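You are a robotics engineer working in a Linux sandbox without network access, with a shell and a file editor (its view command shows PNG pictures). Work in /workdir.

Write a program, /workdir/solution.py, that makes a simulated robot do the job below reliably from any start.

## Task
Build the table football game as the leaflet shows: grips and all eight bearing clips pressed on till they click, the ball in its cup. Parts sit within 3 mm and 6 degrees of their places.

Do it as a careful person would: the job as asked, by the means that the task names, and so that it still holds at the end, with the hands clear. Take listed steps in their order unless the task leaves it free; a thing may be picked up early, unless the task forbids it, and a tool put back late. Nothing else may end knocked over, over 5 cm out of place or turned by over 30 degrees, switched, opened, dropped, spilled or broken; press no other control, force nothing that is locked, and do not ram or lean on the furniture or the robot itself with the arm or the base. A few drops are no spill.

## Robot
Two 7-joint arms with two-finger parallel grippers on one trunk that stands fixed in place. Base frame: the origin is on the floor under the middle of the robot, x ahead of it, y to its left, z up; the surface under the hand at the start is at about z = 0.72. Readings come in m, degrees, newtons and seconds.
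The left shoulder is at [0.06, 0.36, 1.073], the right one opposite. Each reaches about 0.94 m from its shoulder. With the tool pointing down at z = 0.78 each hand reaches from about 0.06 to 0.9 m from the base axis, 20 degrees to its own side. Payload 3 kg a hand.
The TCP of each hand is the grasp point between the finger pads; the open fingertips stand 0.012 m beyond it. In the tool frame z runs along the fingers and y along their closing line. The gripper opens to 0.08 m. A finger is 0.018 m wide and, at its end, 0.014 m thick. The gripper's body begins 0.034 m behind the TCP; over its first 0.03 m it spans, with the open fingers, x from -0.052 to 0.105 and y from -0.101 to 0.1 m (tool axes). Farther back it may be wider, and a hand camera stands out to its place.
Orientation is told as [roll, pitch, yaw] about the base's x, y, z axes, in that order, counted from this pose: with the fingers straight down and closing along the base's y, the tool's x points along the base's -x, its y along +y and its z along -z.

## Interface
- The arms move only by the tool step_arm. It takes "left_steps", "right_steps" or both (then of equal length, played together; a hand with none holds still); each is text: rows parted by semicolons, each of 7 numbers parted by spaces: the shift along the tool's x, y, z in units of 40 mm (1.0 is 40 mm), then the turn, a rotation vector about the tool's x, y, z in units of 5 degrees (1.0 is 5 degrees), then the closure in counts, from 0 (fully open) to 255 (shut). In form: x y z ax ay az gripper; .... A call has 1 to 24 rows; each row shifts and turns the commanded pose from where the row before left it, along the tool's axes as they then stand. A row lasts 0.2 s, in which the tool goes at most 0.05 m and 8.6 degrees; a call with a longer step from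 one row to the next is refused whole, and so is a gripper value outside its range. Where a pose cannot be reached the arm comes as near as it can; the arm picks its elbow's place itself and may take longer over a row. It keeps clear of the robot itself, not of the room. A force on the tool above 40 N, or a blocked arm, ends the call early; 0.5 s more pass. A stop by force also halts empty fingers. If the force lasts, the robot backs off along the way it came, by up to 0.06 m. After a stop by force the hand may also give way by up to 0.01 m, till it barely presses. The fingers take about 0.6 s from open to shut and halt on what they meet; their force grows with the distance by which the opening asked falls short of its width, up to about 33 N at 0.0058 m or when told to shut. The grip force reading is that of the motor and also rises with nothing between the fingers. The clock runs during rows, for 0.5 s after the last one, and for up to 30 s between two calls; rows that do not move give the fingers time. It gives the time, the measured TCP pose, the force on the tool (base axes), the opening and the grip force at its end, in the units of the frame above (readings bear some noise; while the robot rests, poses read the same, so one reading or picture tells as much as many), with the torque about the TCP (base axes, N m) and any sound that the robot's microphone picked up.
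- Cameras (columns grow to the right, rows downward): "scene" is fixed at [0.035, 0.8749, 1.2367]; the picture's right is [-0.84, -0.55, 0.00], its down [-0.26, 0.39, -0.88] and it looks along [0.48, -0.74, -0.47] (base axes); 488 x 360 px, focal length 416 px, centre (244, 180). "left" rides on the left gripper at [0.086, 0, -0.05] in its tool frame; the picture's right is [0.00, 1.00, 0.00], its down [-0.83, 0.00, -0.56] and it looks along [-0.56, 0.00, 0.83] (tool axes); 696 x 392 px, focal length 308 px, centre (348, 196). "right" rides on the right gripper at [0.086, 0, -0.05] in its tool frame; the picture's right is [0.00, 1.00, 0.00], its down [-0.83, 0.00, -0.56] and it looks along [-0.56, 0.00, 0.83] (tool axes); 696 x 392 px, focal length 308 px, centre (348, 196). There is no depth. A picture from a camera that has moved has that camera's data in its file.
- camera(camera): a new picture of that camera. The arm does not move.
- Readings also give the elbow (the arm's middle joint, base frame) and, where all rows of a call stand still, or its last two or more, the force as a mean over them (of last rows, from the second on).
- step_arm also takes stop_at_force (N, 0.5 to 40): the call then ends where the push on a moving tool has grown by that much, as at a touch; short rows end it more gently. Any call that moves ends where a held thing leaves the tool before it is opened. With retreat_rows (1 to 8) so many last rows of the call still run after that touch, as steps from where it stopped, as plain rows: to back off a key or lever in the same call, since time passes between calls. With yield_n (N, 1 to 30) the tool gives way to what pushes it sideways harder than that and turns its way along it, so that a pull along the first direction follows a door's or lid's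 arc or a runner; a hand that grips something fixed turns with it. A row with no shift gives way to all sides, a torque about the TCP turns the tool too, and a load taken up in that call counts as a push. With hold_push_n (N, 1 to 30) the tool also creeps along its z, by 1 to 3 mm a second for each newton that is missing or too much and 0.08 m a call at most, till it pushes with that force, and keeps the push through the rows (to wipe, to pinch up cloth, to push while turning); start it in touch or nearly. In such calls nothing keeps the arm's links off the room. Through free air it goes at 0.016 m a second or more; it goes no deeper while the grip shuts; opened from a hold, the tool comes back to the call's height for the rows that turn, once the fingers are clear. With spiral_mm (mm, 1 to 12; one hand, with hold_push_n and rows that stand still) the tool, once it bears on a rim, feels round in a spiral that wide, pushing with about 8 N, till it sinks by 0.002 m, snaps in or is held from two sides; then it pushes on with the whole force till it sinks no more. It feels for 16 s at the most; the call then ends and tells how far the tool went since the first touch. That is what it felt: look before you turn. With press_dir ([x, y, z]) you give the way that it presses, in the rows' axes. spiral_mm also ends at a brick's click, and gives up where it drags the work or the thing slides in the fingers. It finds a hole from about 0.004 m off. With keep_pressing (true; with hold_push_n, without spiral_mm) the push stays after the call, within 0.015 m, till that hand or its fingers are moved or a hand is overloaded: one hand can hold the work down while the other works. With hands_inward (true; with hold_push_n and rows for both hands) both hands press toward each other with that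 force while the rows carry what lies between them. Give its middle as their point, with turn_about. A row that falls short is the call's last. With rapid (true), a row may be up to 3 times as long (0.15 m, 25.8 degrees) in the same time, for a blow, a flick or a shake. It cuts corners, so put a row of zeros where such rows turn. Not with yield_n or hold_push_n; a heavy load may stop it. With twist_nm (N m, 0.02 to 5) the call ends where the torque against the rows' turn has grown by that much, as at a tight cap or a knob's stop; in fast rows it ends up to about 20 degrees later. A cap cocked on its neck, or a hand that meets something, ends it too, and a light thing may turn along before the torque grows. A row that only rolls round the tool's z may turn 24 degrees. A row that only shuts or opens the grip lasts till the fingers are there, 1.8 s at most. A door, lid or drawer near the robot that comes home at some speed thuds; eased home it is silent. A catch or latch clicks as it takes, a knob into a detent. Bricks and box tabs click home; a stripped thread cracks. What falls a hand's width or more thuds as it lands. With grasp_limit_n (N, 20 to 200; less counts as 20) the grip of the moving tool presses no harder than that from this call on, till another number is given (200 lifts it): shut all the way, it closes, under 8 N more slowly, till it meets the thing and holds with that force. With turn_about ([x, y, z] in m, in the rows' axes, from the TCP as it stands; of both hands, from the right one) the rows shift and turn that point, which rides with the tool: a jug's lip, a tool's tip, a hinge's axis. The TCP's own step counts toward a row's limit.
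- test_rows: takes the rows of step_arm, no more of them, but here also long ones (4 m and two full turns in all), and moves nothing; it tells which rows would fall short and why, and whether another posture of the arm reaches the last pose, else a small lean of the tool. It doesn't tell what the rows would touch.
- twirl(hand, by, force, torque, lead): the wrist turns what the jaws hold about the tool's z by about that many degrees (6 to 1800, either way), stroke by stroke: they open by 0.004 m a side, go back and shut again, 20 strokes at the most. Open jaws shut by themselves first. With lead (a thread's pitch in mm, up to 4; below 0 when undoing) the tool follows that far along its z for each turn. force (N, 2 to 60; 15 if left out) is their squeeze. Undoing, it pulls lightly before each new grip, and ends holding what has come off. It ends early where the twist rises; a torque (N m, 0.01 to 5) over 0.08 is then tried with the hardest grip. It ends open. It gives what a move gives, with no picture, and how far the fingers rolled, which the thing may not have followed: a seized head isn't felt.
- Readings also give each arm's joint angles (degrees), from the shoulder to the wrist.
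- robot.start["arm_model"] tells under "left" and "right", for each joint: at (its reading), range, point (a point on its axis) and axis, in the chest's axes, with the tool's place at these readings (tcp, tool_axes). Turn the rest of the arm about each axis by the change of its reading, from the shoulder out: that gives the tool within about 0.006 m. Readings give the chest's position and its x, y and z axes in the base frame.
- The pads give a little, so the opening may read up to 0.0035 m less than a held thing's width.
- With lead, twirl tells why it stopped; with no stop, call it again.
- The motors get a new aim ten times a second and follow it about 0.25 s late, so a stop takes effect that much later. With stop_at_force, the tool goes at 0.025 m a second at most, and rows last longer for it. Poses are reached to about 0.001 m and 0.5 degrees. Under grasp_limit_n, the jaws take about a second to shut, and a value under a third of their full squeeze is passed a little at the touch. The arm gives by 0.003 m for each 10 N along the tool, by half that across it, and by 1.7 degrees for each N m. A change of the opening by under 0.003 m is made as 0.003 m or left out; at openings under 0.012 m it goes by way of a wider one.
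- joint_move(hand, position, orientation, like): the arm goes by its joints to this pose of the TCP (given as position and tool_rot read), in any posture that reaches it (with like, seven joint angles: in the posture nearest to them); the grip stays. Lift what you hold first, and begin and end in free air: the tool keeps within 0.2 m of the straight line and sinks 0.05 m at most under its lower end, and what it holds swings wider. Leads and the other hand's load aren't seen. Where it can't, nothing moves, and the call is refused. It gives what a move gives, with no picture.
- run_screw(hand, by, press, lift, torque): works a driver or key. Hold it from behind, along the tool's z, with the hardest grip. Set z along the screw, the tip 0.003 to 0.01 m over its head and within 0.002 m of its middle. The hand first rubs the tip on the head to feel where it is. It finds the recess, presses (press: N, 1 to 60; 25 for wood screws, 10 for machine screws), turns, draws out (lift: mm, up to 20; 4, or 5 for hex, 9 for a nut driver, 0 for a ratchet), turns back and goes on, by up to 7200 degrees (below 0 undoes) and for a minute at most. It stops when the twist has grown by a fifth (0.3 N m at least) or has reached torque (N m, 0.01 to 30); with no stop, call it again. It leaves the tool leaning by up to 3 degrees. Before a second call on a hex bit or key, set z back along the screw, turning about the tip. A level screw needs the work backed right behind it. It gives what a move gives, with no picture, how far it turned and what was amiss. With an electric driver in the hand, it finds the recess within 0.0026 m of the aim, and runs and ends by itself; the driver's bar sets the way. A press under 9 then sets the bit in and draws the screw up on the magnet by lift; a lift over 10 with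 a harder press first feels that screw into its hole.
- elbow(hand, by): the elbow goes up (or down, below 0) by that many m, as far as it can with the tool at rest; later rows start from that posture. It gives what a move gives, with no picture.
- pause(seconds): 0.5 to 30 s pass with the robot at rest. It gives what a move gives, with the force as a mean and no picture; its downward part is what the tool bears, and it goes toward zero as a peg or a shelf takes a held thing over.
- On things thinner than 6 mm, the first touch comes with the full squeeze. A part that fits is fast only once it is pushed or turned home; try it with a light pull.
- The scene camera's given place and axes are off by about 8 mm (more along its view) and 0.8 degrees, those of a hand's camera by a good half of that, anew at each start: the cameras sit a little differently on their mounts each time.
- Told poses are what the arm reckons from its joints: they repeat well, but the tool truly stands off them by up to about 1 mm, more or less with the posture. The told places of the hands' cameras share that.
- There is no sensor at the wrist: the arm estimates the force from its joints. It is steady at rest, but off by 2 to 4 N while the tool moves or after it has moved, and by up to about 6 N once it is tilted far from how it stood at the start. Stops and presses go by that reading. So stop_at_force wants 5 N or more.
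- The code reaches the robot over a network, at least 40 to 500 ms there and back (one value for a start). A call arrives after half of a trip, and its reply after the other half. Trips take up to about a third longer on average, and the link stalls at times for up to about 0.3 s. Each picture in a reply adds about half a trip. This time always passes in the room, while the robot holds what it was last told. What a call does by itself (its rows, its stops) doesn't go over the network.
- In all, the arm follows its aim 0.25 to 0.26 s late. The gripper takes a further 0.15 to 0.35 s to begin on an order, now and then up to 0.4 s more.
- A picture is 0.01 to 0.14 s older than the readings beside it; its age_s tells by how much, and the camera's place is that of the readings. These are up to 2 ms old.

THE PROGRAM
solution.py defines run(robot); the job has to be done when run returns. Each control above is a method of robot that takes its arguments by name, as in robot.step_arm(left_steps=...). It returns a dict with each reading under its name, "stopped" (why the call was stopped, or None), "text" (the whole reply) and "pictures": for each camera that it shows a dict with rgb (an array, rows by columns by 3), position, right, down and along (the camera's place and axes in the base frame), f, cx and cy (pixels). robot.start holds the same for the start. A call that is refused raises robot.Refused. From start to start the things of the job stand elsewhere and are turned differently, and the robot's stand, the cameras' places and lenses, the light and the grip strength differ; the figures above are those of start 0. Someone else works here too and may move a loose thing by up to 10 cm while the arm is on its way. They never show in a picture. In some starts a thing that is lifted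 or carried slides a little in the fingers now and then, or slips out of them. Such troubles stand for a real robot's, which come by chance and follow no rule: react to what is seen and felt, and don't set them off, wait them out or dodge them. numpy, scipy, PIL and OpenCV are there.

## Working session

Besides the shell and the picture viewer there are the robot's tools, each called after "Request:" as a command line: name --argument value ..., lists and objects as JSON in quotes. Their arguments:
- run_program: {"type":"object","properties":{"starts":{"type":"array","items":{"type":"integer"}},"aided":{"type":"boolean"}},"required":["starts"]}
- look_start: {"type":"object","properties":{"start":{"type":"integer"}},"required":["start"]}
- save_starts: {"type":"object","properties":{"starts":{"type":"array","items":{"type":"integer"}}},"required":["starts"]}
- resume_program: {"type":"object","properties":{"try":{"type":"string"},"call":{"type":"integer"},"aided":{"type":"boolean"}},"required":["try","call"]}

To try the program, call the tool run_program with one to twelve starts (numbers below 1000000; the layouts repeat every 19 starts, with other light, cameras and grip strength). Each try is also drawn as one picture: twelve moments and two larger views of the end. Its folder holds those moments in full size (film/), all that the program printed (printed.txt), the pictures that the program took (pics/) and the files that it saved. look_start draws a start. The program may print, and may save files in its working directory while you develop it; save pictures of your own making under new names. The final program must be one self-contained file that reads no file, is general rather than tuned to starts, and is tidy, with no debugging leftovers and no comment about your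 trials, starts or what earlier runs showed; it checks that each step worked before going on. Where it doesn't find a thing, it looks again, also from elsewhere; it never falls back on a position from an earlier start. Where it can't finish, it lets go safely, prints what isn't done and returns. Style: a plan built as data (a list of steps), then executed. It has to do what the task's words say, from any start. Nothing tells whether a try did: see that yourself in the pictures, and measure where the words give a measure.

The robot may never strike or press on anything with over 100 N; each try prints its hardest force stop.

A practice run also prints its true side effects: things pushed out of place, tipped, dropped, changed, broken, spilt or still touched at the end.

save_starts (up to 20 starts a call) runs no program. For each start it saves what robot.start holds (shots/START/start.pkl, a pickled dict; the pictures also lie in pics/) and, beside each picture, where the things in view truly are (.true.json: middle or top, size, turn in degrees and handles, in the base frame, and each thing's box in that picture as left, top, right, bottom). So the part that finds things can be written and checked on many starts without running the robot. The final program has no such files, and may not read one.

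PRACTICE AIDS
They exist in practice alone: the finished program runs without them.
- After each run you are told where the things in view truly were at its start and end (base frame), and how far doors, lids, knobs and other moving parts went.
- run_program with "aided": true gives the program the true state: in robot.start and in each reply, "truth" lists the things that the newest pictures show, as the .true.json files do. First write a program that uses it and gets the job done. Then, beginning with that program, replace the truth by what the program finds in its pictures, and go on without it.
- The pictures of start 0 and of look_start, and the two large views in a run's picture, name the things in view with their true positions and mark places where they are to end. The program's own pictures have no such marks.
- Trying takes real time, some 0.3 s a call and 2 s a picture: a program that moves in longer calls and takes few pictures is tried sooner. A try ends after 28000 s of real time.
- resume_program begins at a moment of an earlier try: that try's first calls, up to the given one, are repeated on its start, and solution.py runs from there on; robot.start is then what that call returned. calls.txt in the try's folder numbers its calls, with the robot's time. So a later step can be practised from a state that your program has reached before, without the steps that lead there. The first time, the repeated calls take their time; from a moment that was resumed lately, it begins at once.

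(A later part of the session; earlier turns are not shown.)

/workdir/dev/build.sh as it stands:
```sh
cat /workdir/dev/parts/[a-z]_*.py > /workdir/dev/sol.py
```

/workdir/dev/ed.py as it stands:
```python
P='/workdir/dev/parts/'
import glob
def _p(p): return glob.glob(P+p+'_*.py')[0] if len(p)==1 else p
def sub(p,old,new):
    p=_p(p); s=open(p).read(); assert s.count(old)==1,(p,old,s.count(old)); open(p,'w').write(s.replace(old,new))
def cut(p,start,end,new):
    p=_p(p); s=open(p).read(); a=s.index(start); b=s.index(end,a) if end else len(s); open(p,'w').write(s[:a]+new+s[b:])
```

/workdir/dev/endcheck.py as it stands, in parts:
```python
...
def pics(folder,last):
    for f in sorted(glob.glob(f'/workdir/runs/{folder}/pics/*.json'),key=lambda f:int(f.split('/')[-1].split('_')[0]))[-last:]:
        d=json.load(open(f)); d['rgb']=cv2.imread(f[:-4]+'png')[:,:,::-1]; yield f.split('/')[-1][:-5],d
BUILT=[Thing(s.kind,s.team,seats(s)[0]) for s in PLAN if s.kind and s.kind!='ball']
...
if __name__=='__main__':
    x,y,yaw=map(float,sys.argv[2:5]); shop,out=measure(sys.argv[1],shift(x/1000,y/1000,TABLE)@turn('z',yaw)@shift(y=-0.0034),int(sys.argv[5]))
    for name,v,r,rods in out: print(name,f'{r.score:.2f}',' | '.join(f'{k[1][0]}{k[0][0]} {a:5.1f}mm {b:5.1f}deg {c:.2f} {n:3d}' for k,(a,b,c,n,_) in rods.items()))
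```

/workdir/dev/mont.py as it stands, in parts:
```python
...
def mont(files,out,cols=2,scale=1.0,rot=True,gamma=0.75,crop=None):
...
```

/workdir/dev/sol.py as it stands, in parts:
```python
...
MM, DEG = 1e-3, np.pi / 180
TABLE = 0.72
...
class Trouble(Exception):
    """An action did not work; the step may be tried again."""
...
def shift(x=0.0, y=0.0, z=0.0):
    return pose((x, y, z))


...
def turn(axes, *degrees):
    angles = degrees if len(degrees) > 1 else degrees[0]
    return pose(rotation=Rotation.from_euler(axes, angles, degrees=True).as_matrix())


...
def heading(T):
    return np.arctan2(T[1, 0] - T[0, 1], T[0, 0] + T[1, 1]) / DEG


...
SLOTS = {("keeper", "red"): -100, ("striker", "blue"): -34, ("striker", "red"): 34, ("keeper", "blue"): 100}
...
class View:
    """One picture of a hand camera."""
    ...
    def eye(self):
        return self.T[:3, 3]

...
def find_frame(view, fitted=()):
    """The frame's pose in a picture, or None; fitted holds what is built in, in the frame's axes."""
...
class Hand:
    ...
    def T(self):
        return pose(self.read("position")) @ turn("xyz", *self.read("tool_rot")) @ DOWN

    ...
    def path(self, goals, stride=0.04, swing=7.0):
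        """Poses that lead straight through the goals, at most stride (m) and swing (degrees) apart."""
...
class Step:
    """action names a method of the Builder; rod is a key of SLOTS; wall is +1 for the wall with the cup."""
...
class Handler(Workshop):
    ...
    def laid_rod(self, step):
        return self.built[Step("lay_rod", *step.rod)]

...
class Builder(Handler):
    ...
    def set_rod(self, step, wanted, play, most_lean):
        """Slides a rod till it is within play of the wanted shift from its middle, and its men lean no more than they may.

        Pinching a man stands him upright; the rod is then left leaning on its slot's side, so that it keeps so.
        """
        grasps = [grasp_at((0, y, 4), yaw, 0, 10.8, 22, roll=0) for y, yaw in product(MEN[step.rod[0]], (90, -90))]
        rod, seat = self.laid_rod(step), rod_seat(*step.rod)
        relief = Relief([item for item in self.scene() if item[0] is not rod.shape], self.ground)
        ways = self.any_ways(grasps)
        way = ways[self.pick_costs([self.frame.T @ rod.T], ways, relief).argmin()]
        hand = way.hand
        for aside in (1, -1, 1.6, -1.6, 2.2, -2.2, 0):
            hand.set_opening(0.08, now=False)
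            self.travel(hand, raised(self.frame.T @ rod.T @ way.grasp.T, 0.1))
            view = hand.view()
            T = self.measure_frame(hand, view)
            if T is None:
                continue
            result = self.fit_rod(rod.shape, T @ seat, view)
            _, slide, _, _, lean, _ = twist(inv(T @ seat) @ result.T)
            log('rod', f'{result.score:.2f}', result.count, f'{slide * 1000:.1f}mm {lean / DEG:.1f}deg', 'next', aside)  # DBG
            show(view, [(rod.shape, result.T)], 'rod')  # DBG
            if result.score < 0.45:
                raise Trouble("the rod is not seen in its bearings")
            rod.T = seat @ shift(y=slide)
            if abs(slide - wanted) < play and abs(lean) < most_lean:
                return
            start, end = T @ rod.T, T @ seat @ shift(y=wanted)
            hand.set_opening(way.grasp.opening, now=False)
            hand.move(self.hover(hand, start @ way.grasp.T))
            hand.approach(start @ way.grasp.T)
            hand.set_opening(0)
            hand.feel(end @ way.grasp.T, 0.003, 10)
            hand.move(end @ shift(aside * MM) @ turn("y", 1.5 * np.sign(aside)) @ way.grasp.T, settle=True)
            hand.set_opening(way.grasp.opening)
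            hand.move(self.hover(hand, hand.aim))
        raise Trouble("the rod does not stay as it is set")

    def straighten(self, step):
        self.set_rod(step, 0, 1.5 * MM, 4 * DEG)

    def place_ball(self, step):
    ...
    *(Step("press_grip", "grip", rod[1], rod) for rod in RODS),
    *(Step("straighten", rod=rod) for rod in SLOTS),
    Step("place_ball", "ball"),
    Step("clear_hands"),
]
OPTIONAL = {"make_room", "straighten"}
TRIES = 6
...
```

```bash
cd /workdir; export OMP_NUM_THREADS=1 OPENBLAS_NUM_THREADS=1; cat > /tmp/q.py <<'E'
import sys; sys.path.insert(0,'/workdir/dev')
from endcheck import *
T0=shift(.598,-.045,TABLE)@turn('z',88); ims=[]
for name,d in pics('029_start201',8):
    v=View(d,np.eye(4),[]); T=find_frame(v,BUILT); print(name,d['rgb'].shape,None if T is None else (T[:3,3],heading(T))); ims.append(cv2.imread(f'/workdir/runs/029_start201/pics/{name}.png'))
mont(ims,'/workdir/tmp/a.png',2,1,False,1)
E
python /tmp/q.py
```

```text
1062_right (392, 696, 3) (array([ 0.599, -0.049,  0.72 ]), np.float64(178.36384465790562))
1073_right (392, 696, 3) (array([ 0.599, -0.049,  0.72 ]), np.float64(178.3533262380783))
1076_right (392, 696, 3) (array([ 0.599, -0.05 ,  0.72 ]), np.float64(178.31531933998048))
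1087_right (392, 696, 3) (array([ 0.599, -0.049,  0.72 ]), np.float64(178.3279571422868))
1092_left (392, 696, 3) None
1096_left (392, 696, 3) None
1102_left (392, 696, 3) None
1107_left (392, 696, 3) (array([ 0.599, -0.043,  0.72 ]), np.float64(178.47954969533134))
```

View /workdir/tmp/a.png

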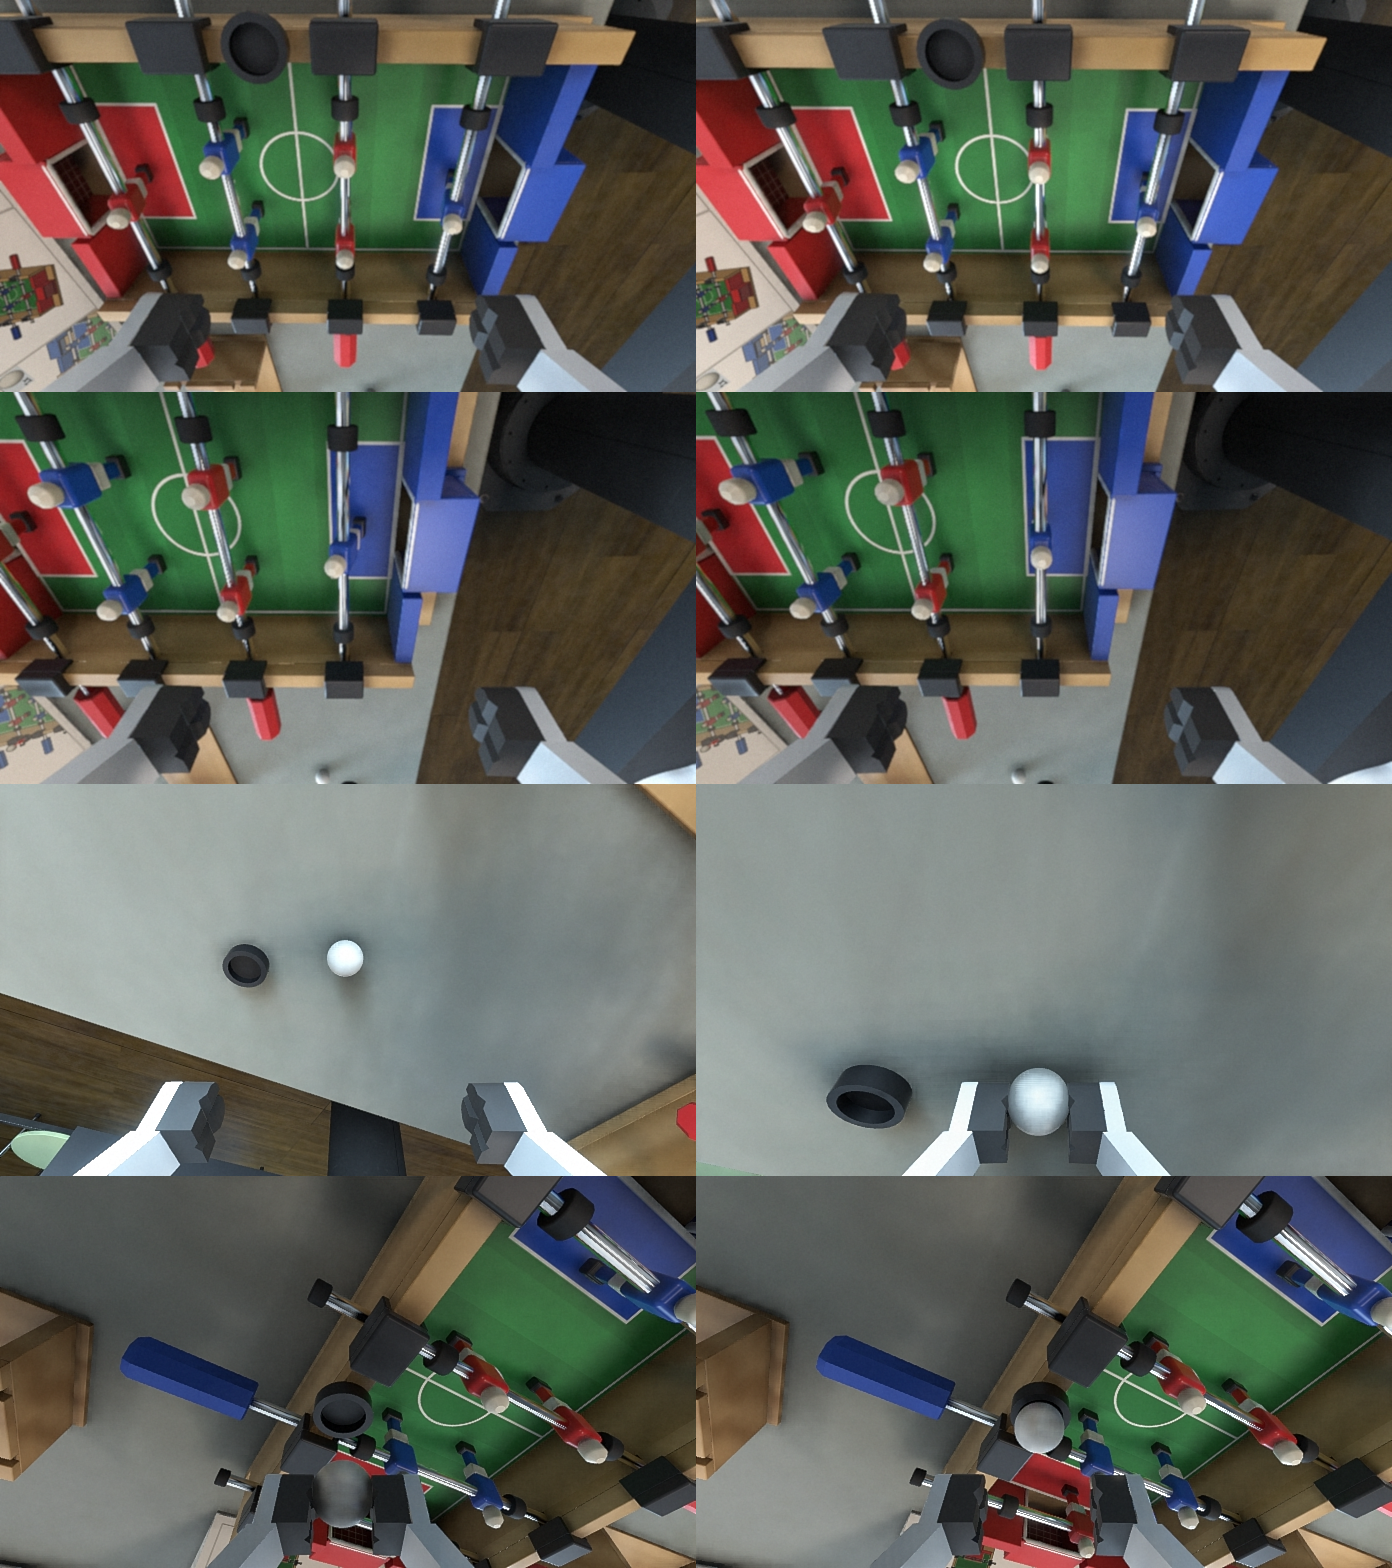

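```bash
cd /workdir; export OMP_NUM_THREADS=1 OPENBLAS_NUM_THREADS=1; sed -i "s/turn('z',yaw)@shift/turn('z',yaw+90)@shift/" dev/endcheck.py
(python dev/endcheck.py 029_start201 598 -45 88 16 > tmp/o1; python dev/endcheck.py 029_start207 569 11 -77 16 > tmp/o3) & python dev/endcheck.py 029_start205 480 -113 -91 16 > tmp/o2; wait; tail -n 20 tmp/o1 tmp/o2 tmp/o3
```

```text
==> tmp/o1 <==
1033_right 0.89 rk  -0.5mm -15.4deg 0.79 131 | bs  -2.5mm  -0.6deg 0.78 252 | rs  -2.2mm  -0.2deg 0.76 295 | bk  -2.3mm -15.9deg 0.60  78
1045_right 0.86 rk   0.6mm   3.0deg 0.80  99 | bs  -2.6mm  -0.6deg 0.79 253 | rs  -2.2mm  -0.1deg 0.77 298 | bk  -2.4mm -15.8deg 0.60  78
1048_right 0.85 rk   0.6mm   2.6deg 0.78 125 | bs  -3.2mm  -1.5deg 0.75 198 | rs  -1.8mm  -0.2deg 0.83 239 | bk  -2.8mm -14.8deg 0.73 120
1059_right 0.87 rk   0.9mm -14.7deg 0.74 111 | bs   0.8mm   0.1deg 0.76 157 | rs  -1.9mm  -0.4deg 0.84 242 | bk  -2.6mm -14.8deg 0.73 122
1062_right 0.87 rk   0.6mm -14.7deg 0.71 120 | bs   0.9mm  -0.2deg 0.85 247 | rs  -1.7mm  -0.0deg 0.81 156 | bk  -2.8mm -14.6deg 0.79 104
1073_right 0.86 rk   0.6mm -14.8deg 0.74 117 | bs   0.9mm  -0.3deg 0.83 245 | rs  -0.3mm  -0.3deg 0.84 150 | bk  -2.7mm -14.6deg 0.80 105
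1076_right 0.84 rk   0.1mm -15.6deg 0.75  68 | bs   1.4mm   0.0deg 0.67 301 | rs  -1.0mm   0.2deg 0.79 253 | bk  -2.7mm -15.5deg 0.81 131
1087_right 0.86 rk   0.2mm -15.8deg 0.73  65 | bs   1.3mm  -0.1deg 0.66 304 | rs  -0.9mm   0.2deg 0.77 257 | bk   1.1mm   3.1deg 0.79 101
1102_left 0.83 rk  -0.8mm -57.3deg 0.38  88 | bs   1.0mm   0.6deg 0.65 243 | rs  -0.7mm   0.0deg 0.77 303 | bk  -0.2mm   2.6deg 0.71 133
1107_left 0.80 rk  -0.7mm -15.6deg 0.66 139 | bs   1.2mm   0.5deg 0.66 242 | rs  -0.5mm   0.1deg 0.79 297 | bk  -0.3mm   2.7deg 0.75 131

==> tmp/o2 <==
801_right 0.89 rk  -2.4mm  15.2deg 0.81 127 | bs  -1.4mm  -0.7deg 0.84 244 | rs  -1.5mm   0.1deg 0.74 289 | bk   0.6mm  -5.2deg 0.66  76
812_right 0.90 rk  -0.4mm   0.9deg 0.82  80 | bs  -1.5mm   1.0deg 0.82 251 | rs  -1.5mm   0.1deg 0.75 288 | bk   0.5mm  -5.5deg 0.66  77
815_right 0.89 rk  -0.5mm   0.6deg 0.83 114 | bs  -0.9mm   1.8deg 0.81 203 | rs  -1.9mm  -0.1deg 0.83 234 | bk   0.4mm  -3.7deg 0.68 120
818_right 0.89 rk  -0.0mm  -0.2deg 0.69 126 | bs  -1.1mm   0.8deg 0.85 230 | rs  -2.3mm   0.0deg 0.79 142 | bk   0.7mm  -2.8deg 0.77 120
829_right 0.89 rk   0.0mm   0.1deg 0.70 126 | bs  -1.1mm   0.3deg 0.87 223 | rs  -1.0mm  -0.1deg 0.79 149 | bk   0.7mm  -2.8deg 0.79 118
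832_right 0.92 rk  -0.1mm  -1.1deg 0.65  94 | bs  -1.6mm   0.5deg 0.76 282 | rs  -0.3mm   0.0deg 0.82 247 | bk   0.2mm  -4.2deg 0.84  95
844_right 0.94 rk  -0.2mm -14.4deg 0.72  96 | bs  -1.7mm   0.5deg 0.79 281 | rs  -0.3mm   0.1deg 0.84 247 | bk   0.2mm   2.5deg 0.82  94
858_left 0.83 rk   0.9mm -14.3deg 0.81  69 | bs  -2.5mm   0.9deg 0.87 299 | rs   0.6mm  -0.0deg 0.76 354 | bk  -0.5mm   0.0deg 0.75  50
863_left 0.83 rk   0.9mm -14.4deg 0.86  80 | bs  -2.5mm   0.1deg 0.89 293 | rs   0.6mm   0.1deg 0.72 358 | bk  -0.4mm  -0.7deg 0.37  51

==> tmp/o3 <==
700_left 0.63 rk   0.2mm -14.8deg 0.80 115 | bs  -2.1mm   0.8deg 0.52 173 | rs  -1.9mm  13.1deg 0.21 184 | bk  10.9mm  15.6deg 0.34  88
736_right 0.89 rk  -1.3mm -15.3deg 0.86 129 | bs  -0.5mm   0.5deg 0.77 248 | rs  -2.8mm  -6.2deg 0.70 290 | bk  -0.9mm  -1.6deg 0.49  75
748_right 0.91 rk  -0.4mm   2.8deg 0.86  94 | bs  -0.5mm   0.4deg 0.79 243 | rs  -2.7mm  -6.0deg 0.67 294 | bk  -0.9mm  -1.4deg 0.51  76
751_right 0.90 rk  -0.7mm   2.1deg 0.78 126 | bs   0.0mm  -0.7deg 0.73 150 | rs  -3.0mm  -6.2deg 0.83 239 | bk  -0.8mm  -1.1deg 0.60 125
756_left 0.90 rk   0.6mm   0.9deg 0.80 123 | bs  -1.8mm   0.2deg 0.86 207 | rs  -1.8mm  -6.8deg 0.85 191 | bk  -2.5mm  -0.1deg 0.74 120
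767_left 0.90 rk   0.6mm   2.7deg 0.79 122 | bs  -1.7mm   0.1deg 0.85 209 | rs   0.2mm   1.0deg 0.81 187 | bk  -2.5mm  -1.8deg 0.74 115
770_left 0.84 rk   1.1mm   0.8deg 0.72  91 | bs  -1.4mm   0.2deg 0.78 268 | rs  -0.1mm  -0.1deg 0.81 232 | bk  -2.2mm  -2.5deg 0.67 104
782_left 0.88 rk   1.0mm   4.7deg 0.74  86 | bs  -1.3mm   0.0deg 0.78 277 | rs  -0.0mm  -0.1deg 0.80 232 | bk  -0.5mm   5.5deg 0.79  94
793_left 0.84 rk   1.0mm  10.2deg 0.75  78 | bs  -1.3mm   0.4deg 0.79 271 | rs  -0.0mm  -0.1deg 0.80 232 | bk   0.6mm  -3.0deg 0.69  98
805_left 0.59 rk   0.5mm  47.2deg 0.43 122 | bs  -2.2mm   0.7deg 0.46 204 | rs   0.2mm  -0.9deg 0.63 203 | bk  -0.7mm  -2.1deg 0.74 128
810_left 0.64 rk   0.5mm -30.4deg 0.49 121 | bs  -2.4mm   0.1deg 0.81 206 | rs  -0.1mm  -5.8deg 0.37 187 | bk  -0.6mm  -2.0deg 0.74 128
```

```bash
cd /workdir
cat > /tmp/e.py <<'E'
import sys; sys.path.insert(0,'/workdir/dev')
from ed import *
sub('i','''        return self.built[Step("lay_rod", *step.rod)]''','') if False else None
sub('i','''        Pinching a man stands him upright; the rod is then left leaning on its slot's side, so that it keeps so.
        """''','''        Pinching a man stands him upright; the rod is then left leaning on its slot's side, so that it keeps so.
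        Tells whether the rod had to be touched.
        """''')
sub('i','''        hand = way.hand
        for aside in''','''        hand, touched = way.hand, False
        for aside in''')
sub('i','''                return
            start, end = T @ rod.T, T @ seat @ shift(y=wanted)
''','''                return touched
            start, end, touched = T @ rod.T, T @ seat @ shift(y=wanted), True
''')
sub('i','''    def straighten(self, step):
        self.set_rod(step, 0, 1.5 * MM, 4 * DEG)
''','''    def straighten_rods(self, step):
        """Goes round the rods till all four in a row are found straight, since handling one may tip a keeper over."""
        straight = 0
        for rod in sorted(SLOTS, reverse=True) * 6:
            straight = 1 if self.set_rod(replace(step, rod=rod), 0, 1.3 * MM, 4.5 * DEG) else straight + 1
            if straight == len(SLOTS):
                return
        raise Trouble("the men do not stay upright")
''')
sub('j','''    *(Step("straighten", rod=rod) for rod in SLOTS),
    Step("place_ball", "ball"),
''','''    Step("straighten_rods"),
    Step("place_ball", "ball"),
    Step("straighten_rods"),
''')
sub('j','"straighten"}','"straighten_rods"}')
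E
python /tmp/e.py; cat dev/drive.py; cat dev/wrap.sh; awk '{d=$2-p; p=$2; if ($4=="step_arm" && d>9) print $0, d}' runs/029_start209/calls.txt | head -20; sed -n 1,400p runs/029_start209/calls.txt | awk '{print NF}' | sort | uniq -c
```

```text
"""dev only: runs the plan with a trace, saving the state before each step; drops=p lets parts fall on purpose"""
import sys,os,time,traceback,shutil,importlib.util
os.environ['OMP_NUM_THREADS']=os.environ['OPENBLAS_NUM_THREADS']='1'
sys.path.insert(0,'/workdir/dev')
import cv2; cv2.setNumThreads(1)
import numpy as np
import sol,harness
def dropper(shop,rec,p,kinds,seed):
    rng=np.random.default_rng(seed); bring=shop.fetch; done=set()
    def fetch(step):
        way=bring(step); hand=way.hand
        if step in done or step.kind not in kinds or rng.random()>p: return way
        done.add(step)
        a,b=hand.T[:3,3],(shop.frame.T@way.seat)[:3,3]
        for _ in range(30):
            q=a+(b-a)*rng.uniform(0,.9); l=sol.at(sol.inv(shop.frame.T),q)
            if step.kind in('goal',*sol.MEN) or abs(l[0])>.2 or abs(l[1])>.14: break
        else: q=a
        T=sol.tool((q[0],q[1],max(sol.TABLE+.16,hand.T[2,3])),sol.heading(hand.T@sol.DOWN),rng.uniform(-15,35))@sol.turn('x',rng.uniform(-12,12))
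        if step.kind in sol.MEN: T=sol.raised(T,.03)
        try: shop.travel(hand,T)
        except sol.Trouble:
            if hand.slipped: raise
        d=(b-a)*[1,1,0]; d*=.02/np.linalg.norm(d); T=hand.aim
        hand.closure=0; hand.play([sol.pose(d*k)@T for k in(1,2,3)]); hand.set_opening(0)
        raise sol.Trouble('TEST DROP '+step.kind)
    shop.fetch=fetch
def zoner(shop,rec,seed):
    rng=np.random.default_rng(seed); bring=shop.fetch; chosen=[sol.PLAN[rng.choice([10,12,14,15,17,18,19,20])]]
    def fetch(step):
        way=bring(step); hand=way.hand
        if step not in chosen: return way
        chosen.clear()
        l=sol.at(sol.inv(shop.frame.T),hand.T[:3,3]); q=sol.at(shop.frame.T,[rng.choice([-.067,0,.067,.13,-.13]),np.sign(l[1])*rng.uniform(.118,.135),0])
        shop.travel(hand,sol.tool((q[0],q[1],sol.TABLE+.112),sol.heading(shop.frame.T)+(180 if abs(sol.heading(shop.frame.T))>90 else 0)+rng.uniform(-25,25)))
        hand.set_opening(.05); hand.set_opening(0)
        raise sol.Trouble('TEST DROP '+step.kind)
    shop.fetch=fetch
def drive(robot,zone=False,resume=None,only=None,until=None,maxfails=1,tries=None,drops=0,kinds=('goal','keeper','striker','clip','grip','ball'),seed=0):
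    fails=0; sol.TRIES=tries or sol.TRIES
    shutil.copy('/workdir/dev/sol.py','sol_used.py')
    if resume: shop,rec,first=harness.restore(robot,sol,*resume,sol.Builder)
    else:
        rec=harness.start(robot,sol); shop=sol.Builder(rec); first=0
    if drops: dropper(shop,rec,drops,kinds,seed+int(abs(shop.readings['left_position'][0])*1e4))
    if zone: zoner(shop,rec,seed+int(abs(shop.readings['left_position'][0])*1e4))
    t0=time.time()
    try:
        for k,step in enumerate(sol.PLAN):
            if k<first or (only and k not in only): continue
            if until is not None and k>=until: break
            if k: harness.save(shop,rec,k)
            rec.note('   ## STEP',k,step,f'cpu{time.process_time():.0f} real{time.time()-t0:.0f}')
            if not sol.carry_out(shop,step):
                print('GAVE UP at',k,step); fails+=1
                if fails>=maxfails: break
        else: print('built' if not fails else 'ended')
    except Exception:
        print(''.join(traceback.format_exc().splitlines(True)[-7:])); rec.note(traceback.format_exc())
    harness.save(shop,rec,k)
    print(f'calls {rec.n} t {shop.readings["t"]:.0f} cpu {time.process_time():.0f} real {time.time()-t0:.0f}')
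#!/bin/sh
# dev wrapper: sh wrap.sh "drive arguments"
sh /workdir/dev/build.sh
printf 'import sys\nsys.path.insert(0,"/workdir/dev")\nfrom drive import drive\ndef run(robot): drive(robot,%s)\n' "$1" > /workdir/solution.py
cat /workdir/solution.py
    400 4
```

```bash
cd /workdir; sh dev/wrap.sh "maxfails=2"
```

```text
import sys
sys.path.insert(0,"/workdir/dev")
from drive import drive
def run(robot): drive(robot,maxfails=2)
```

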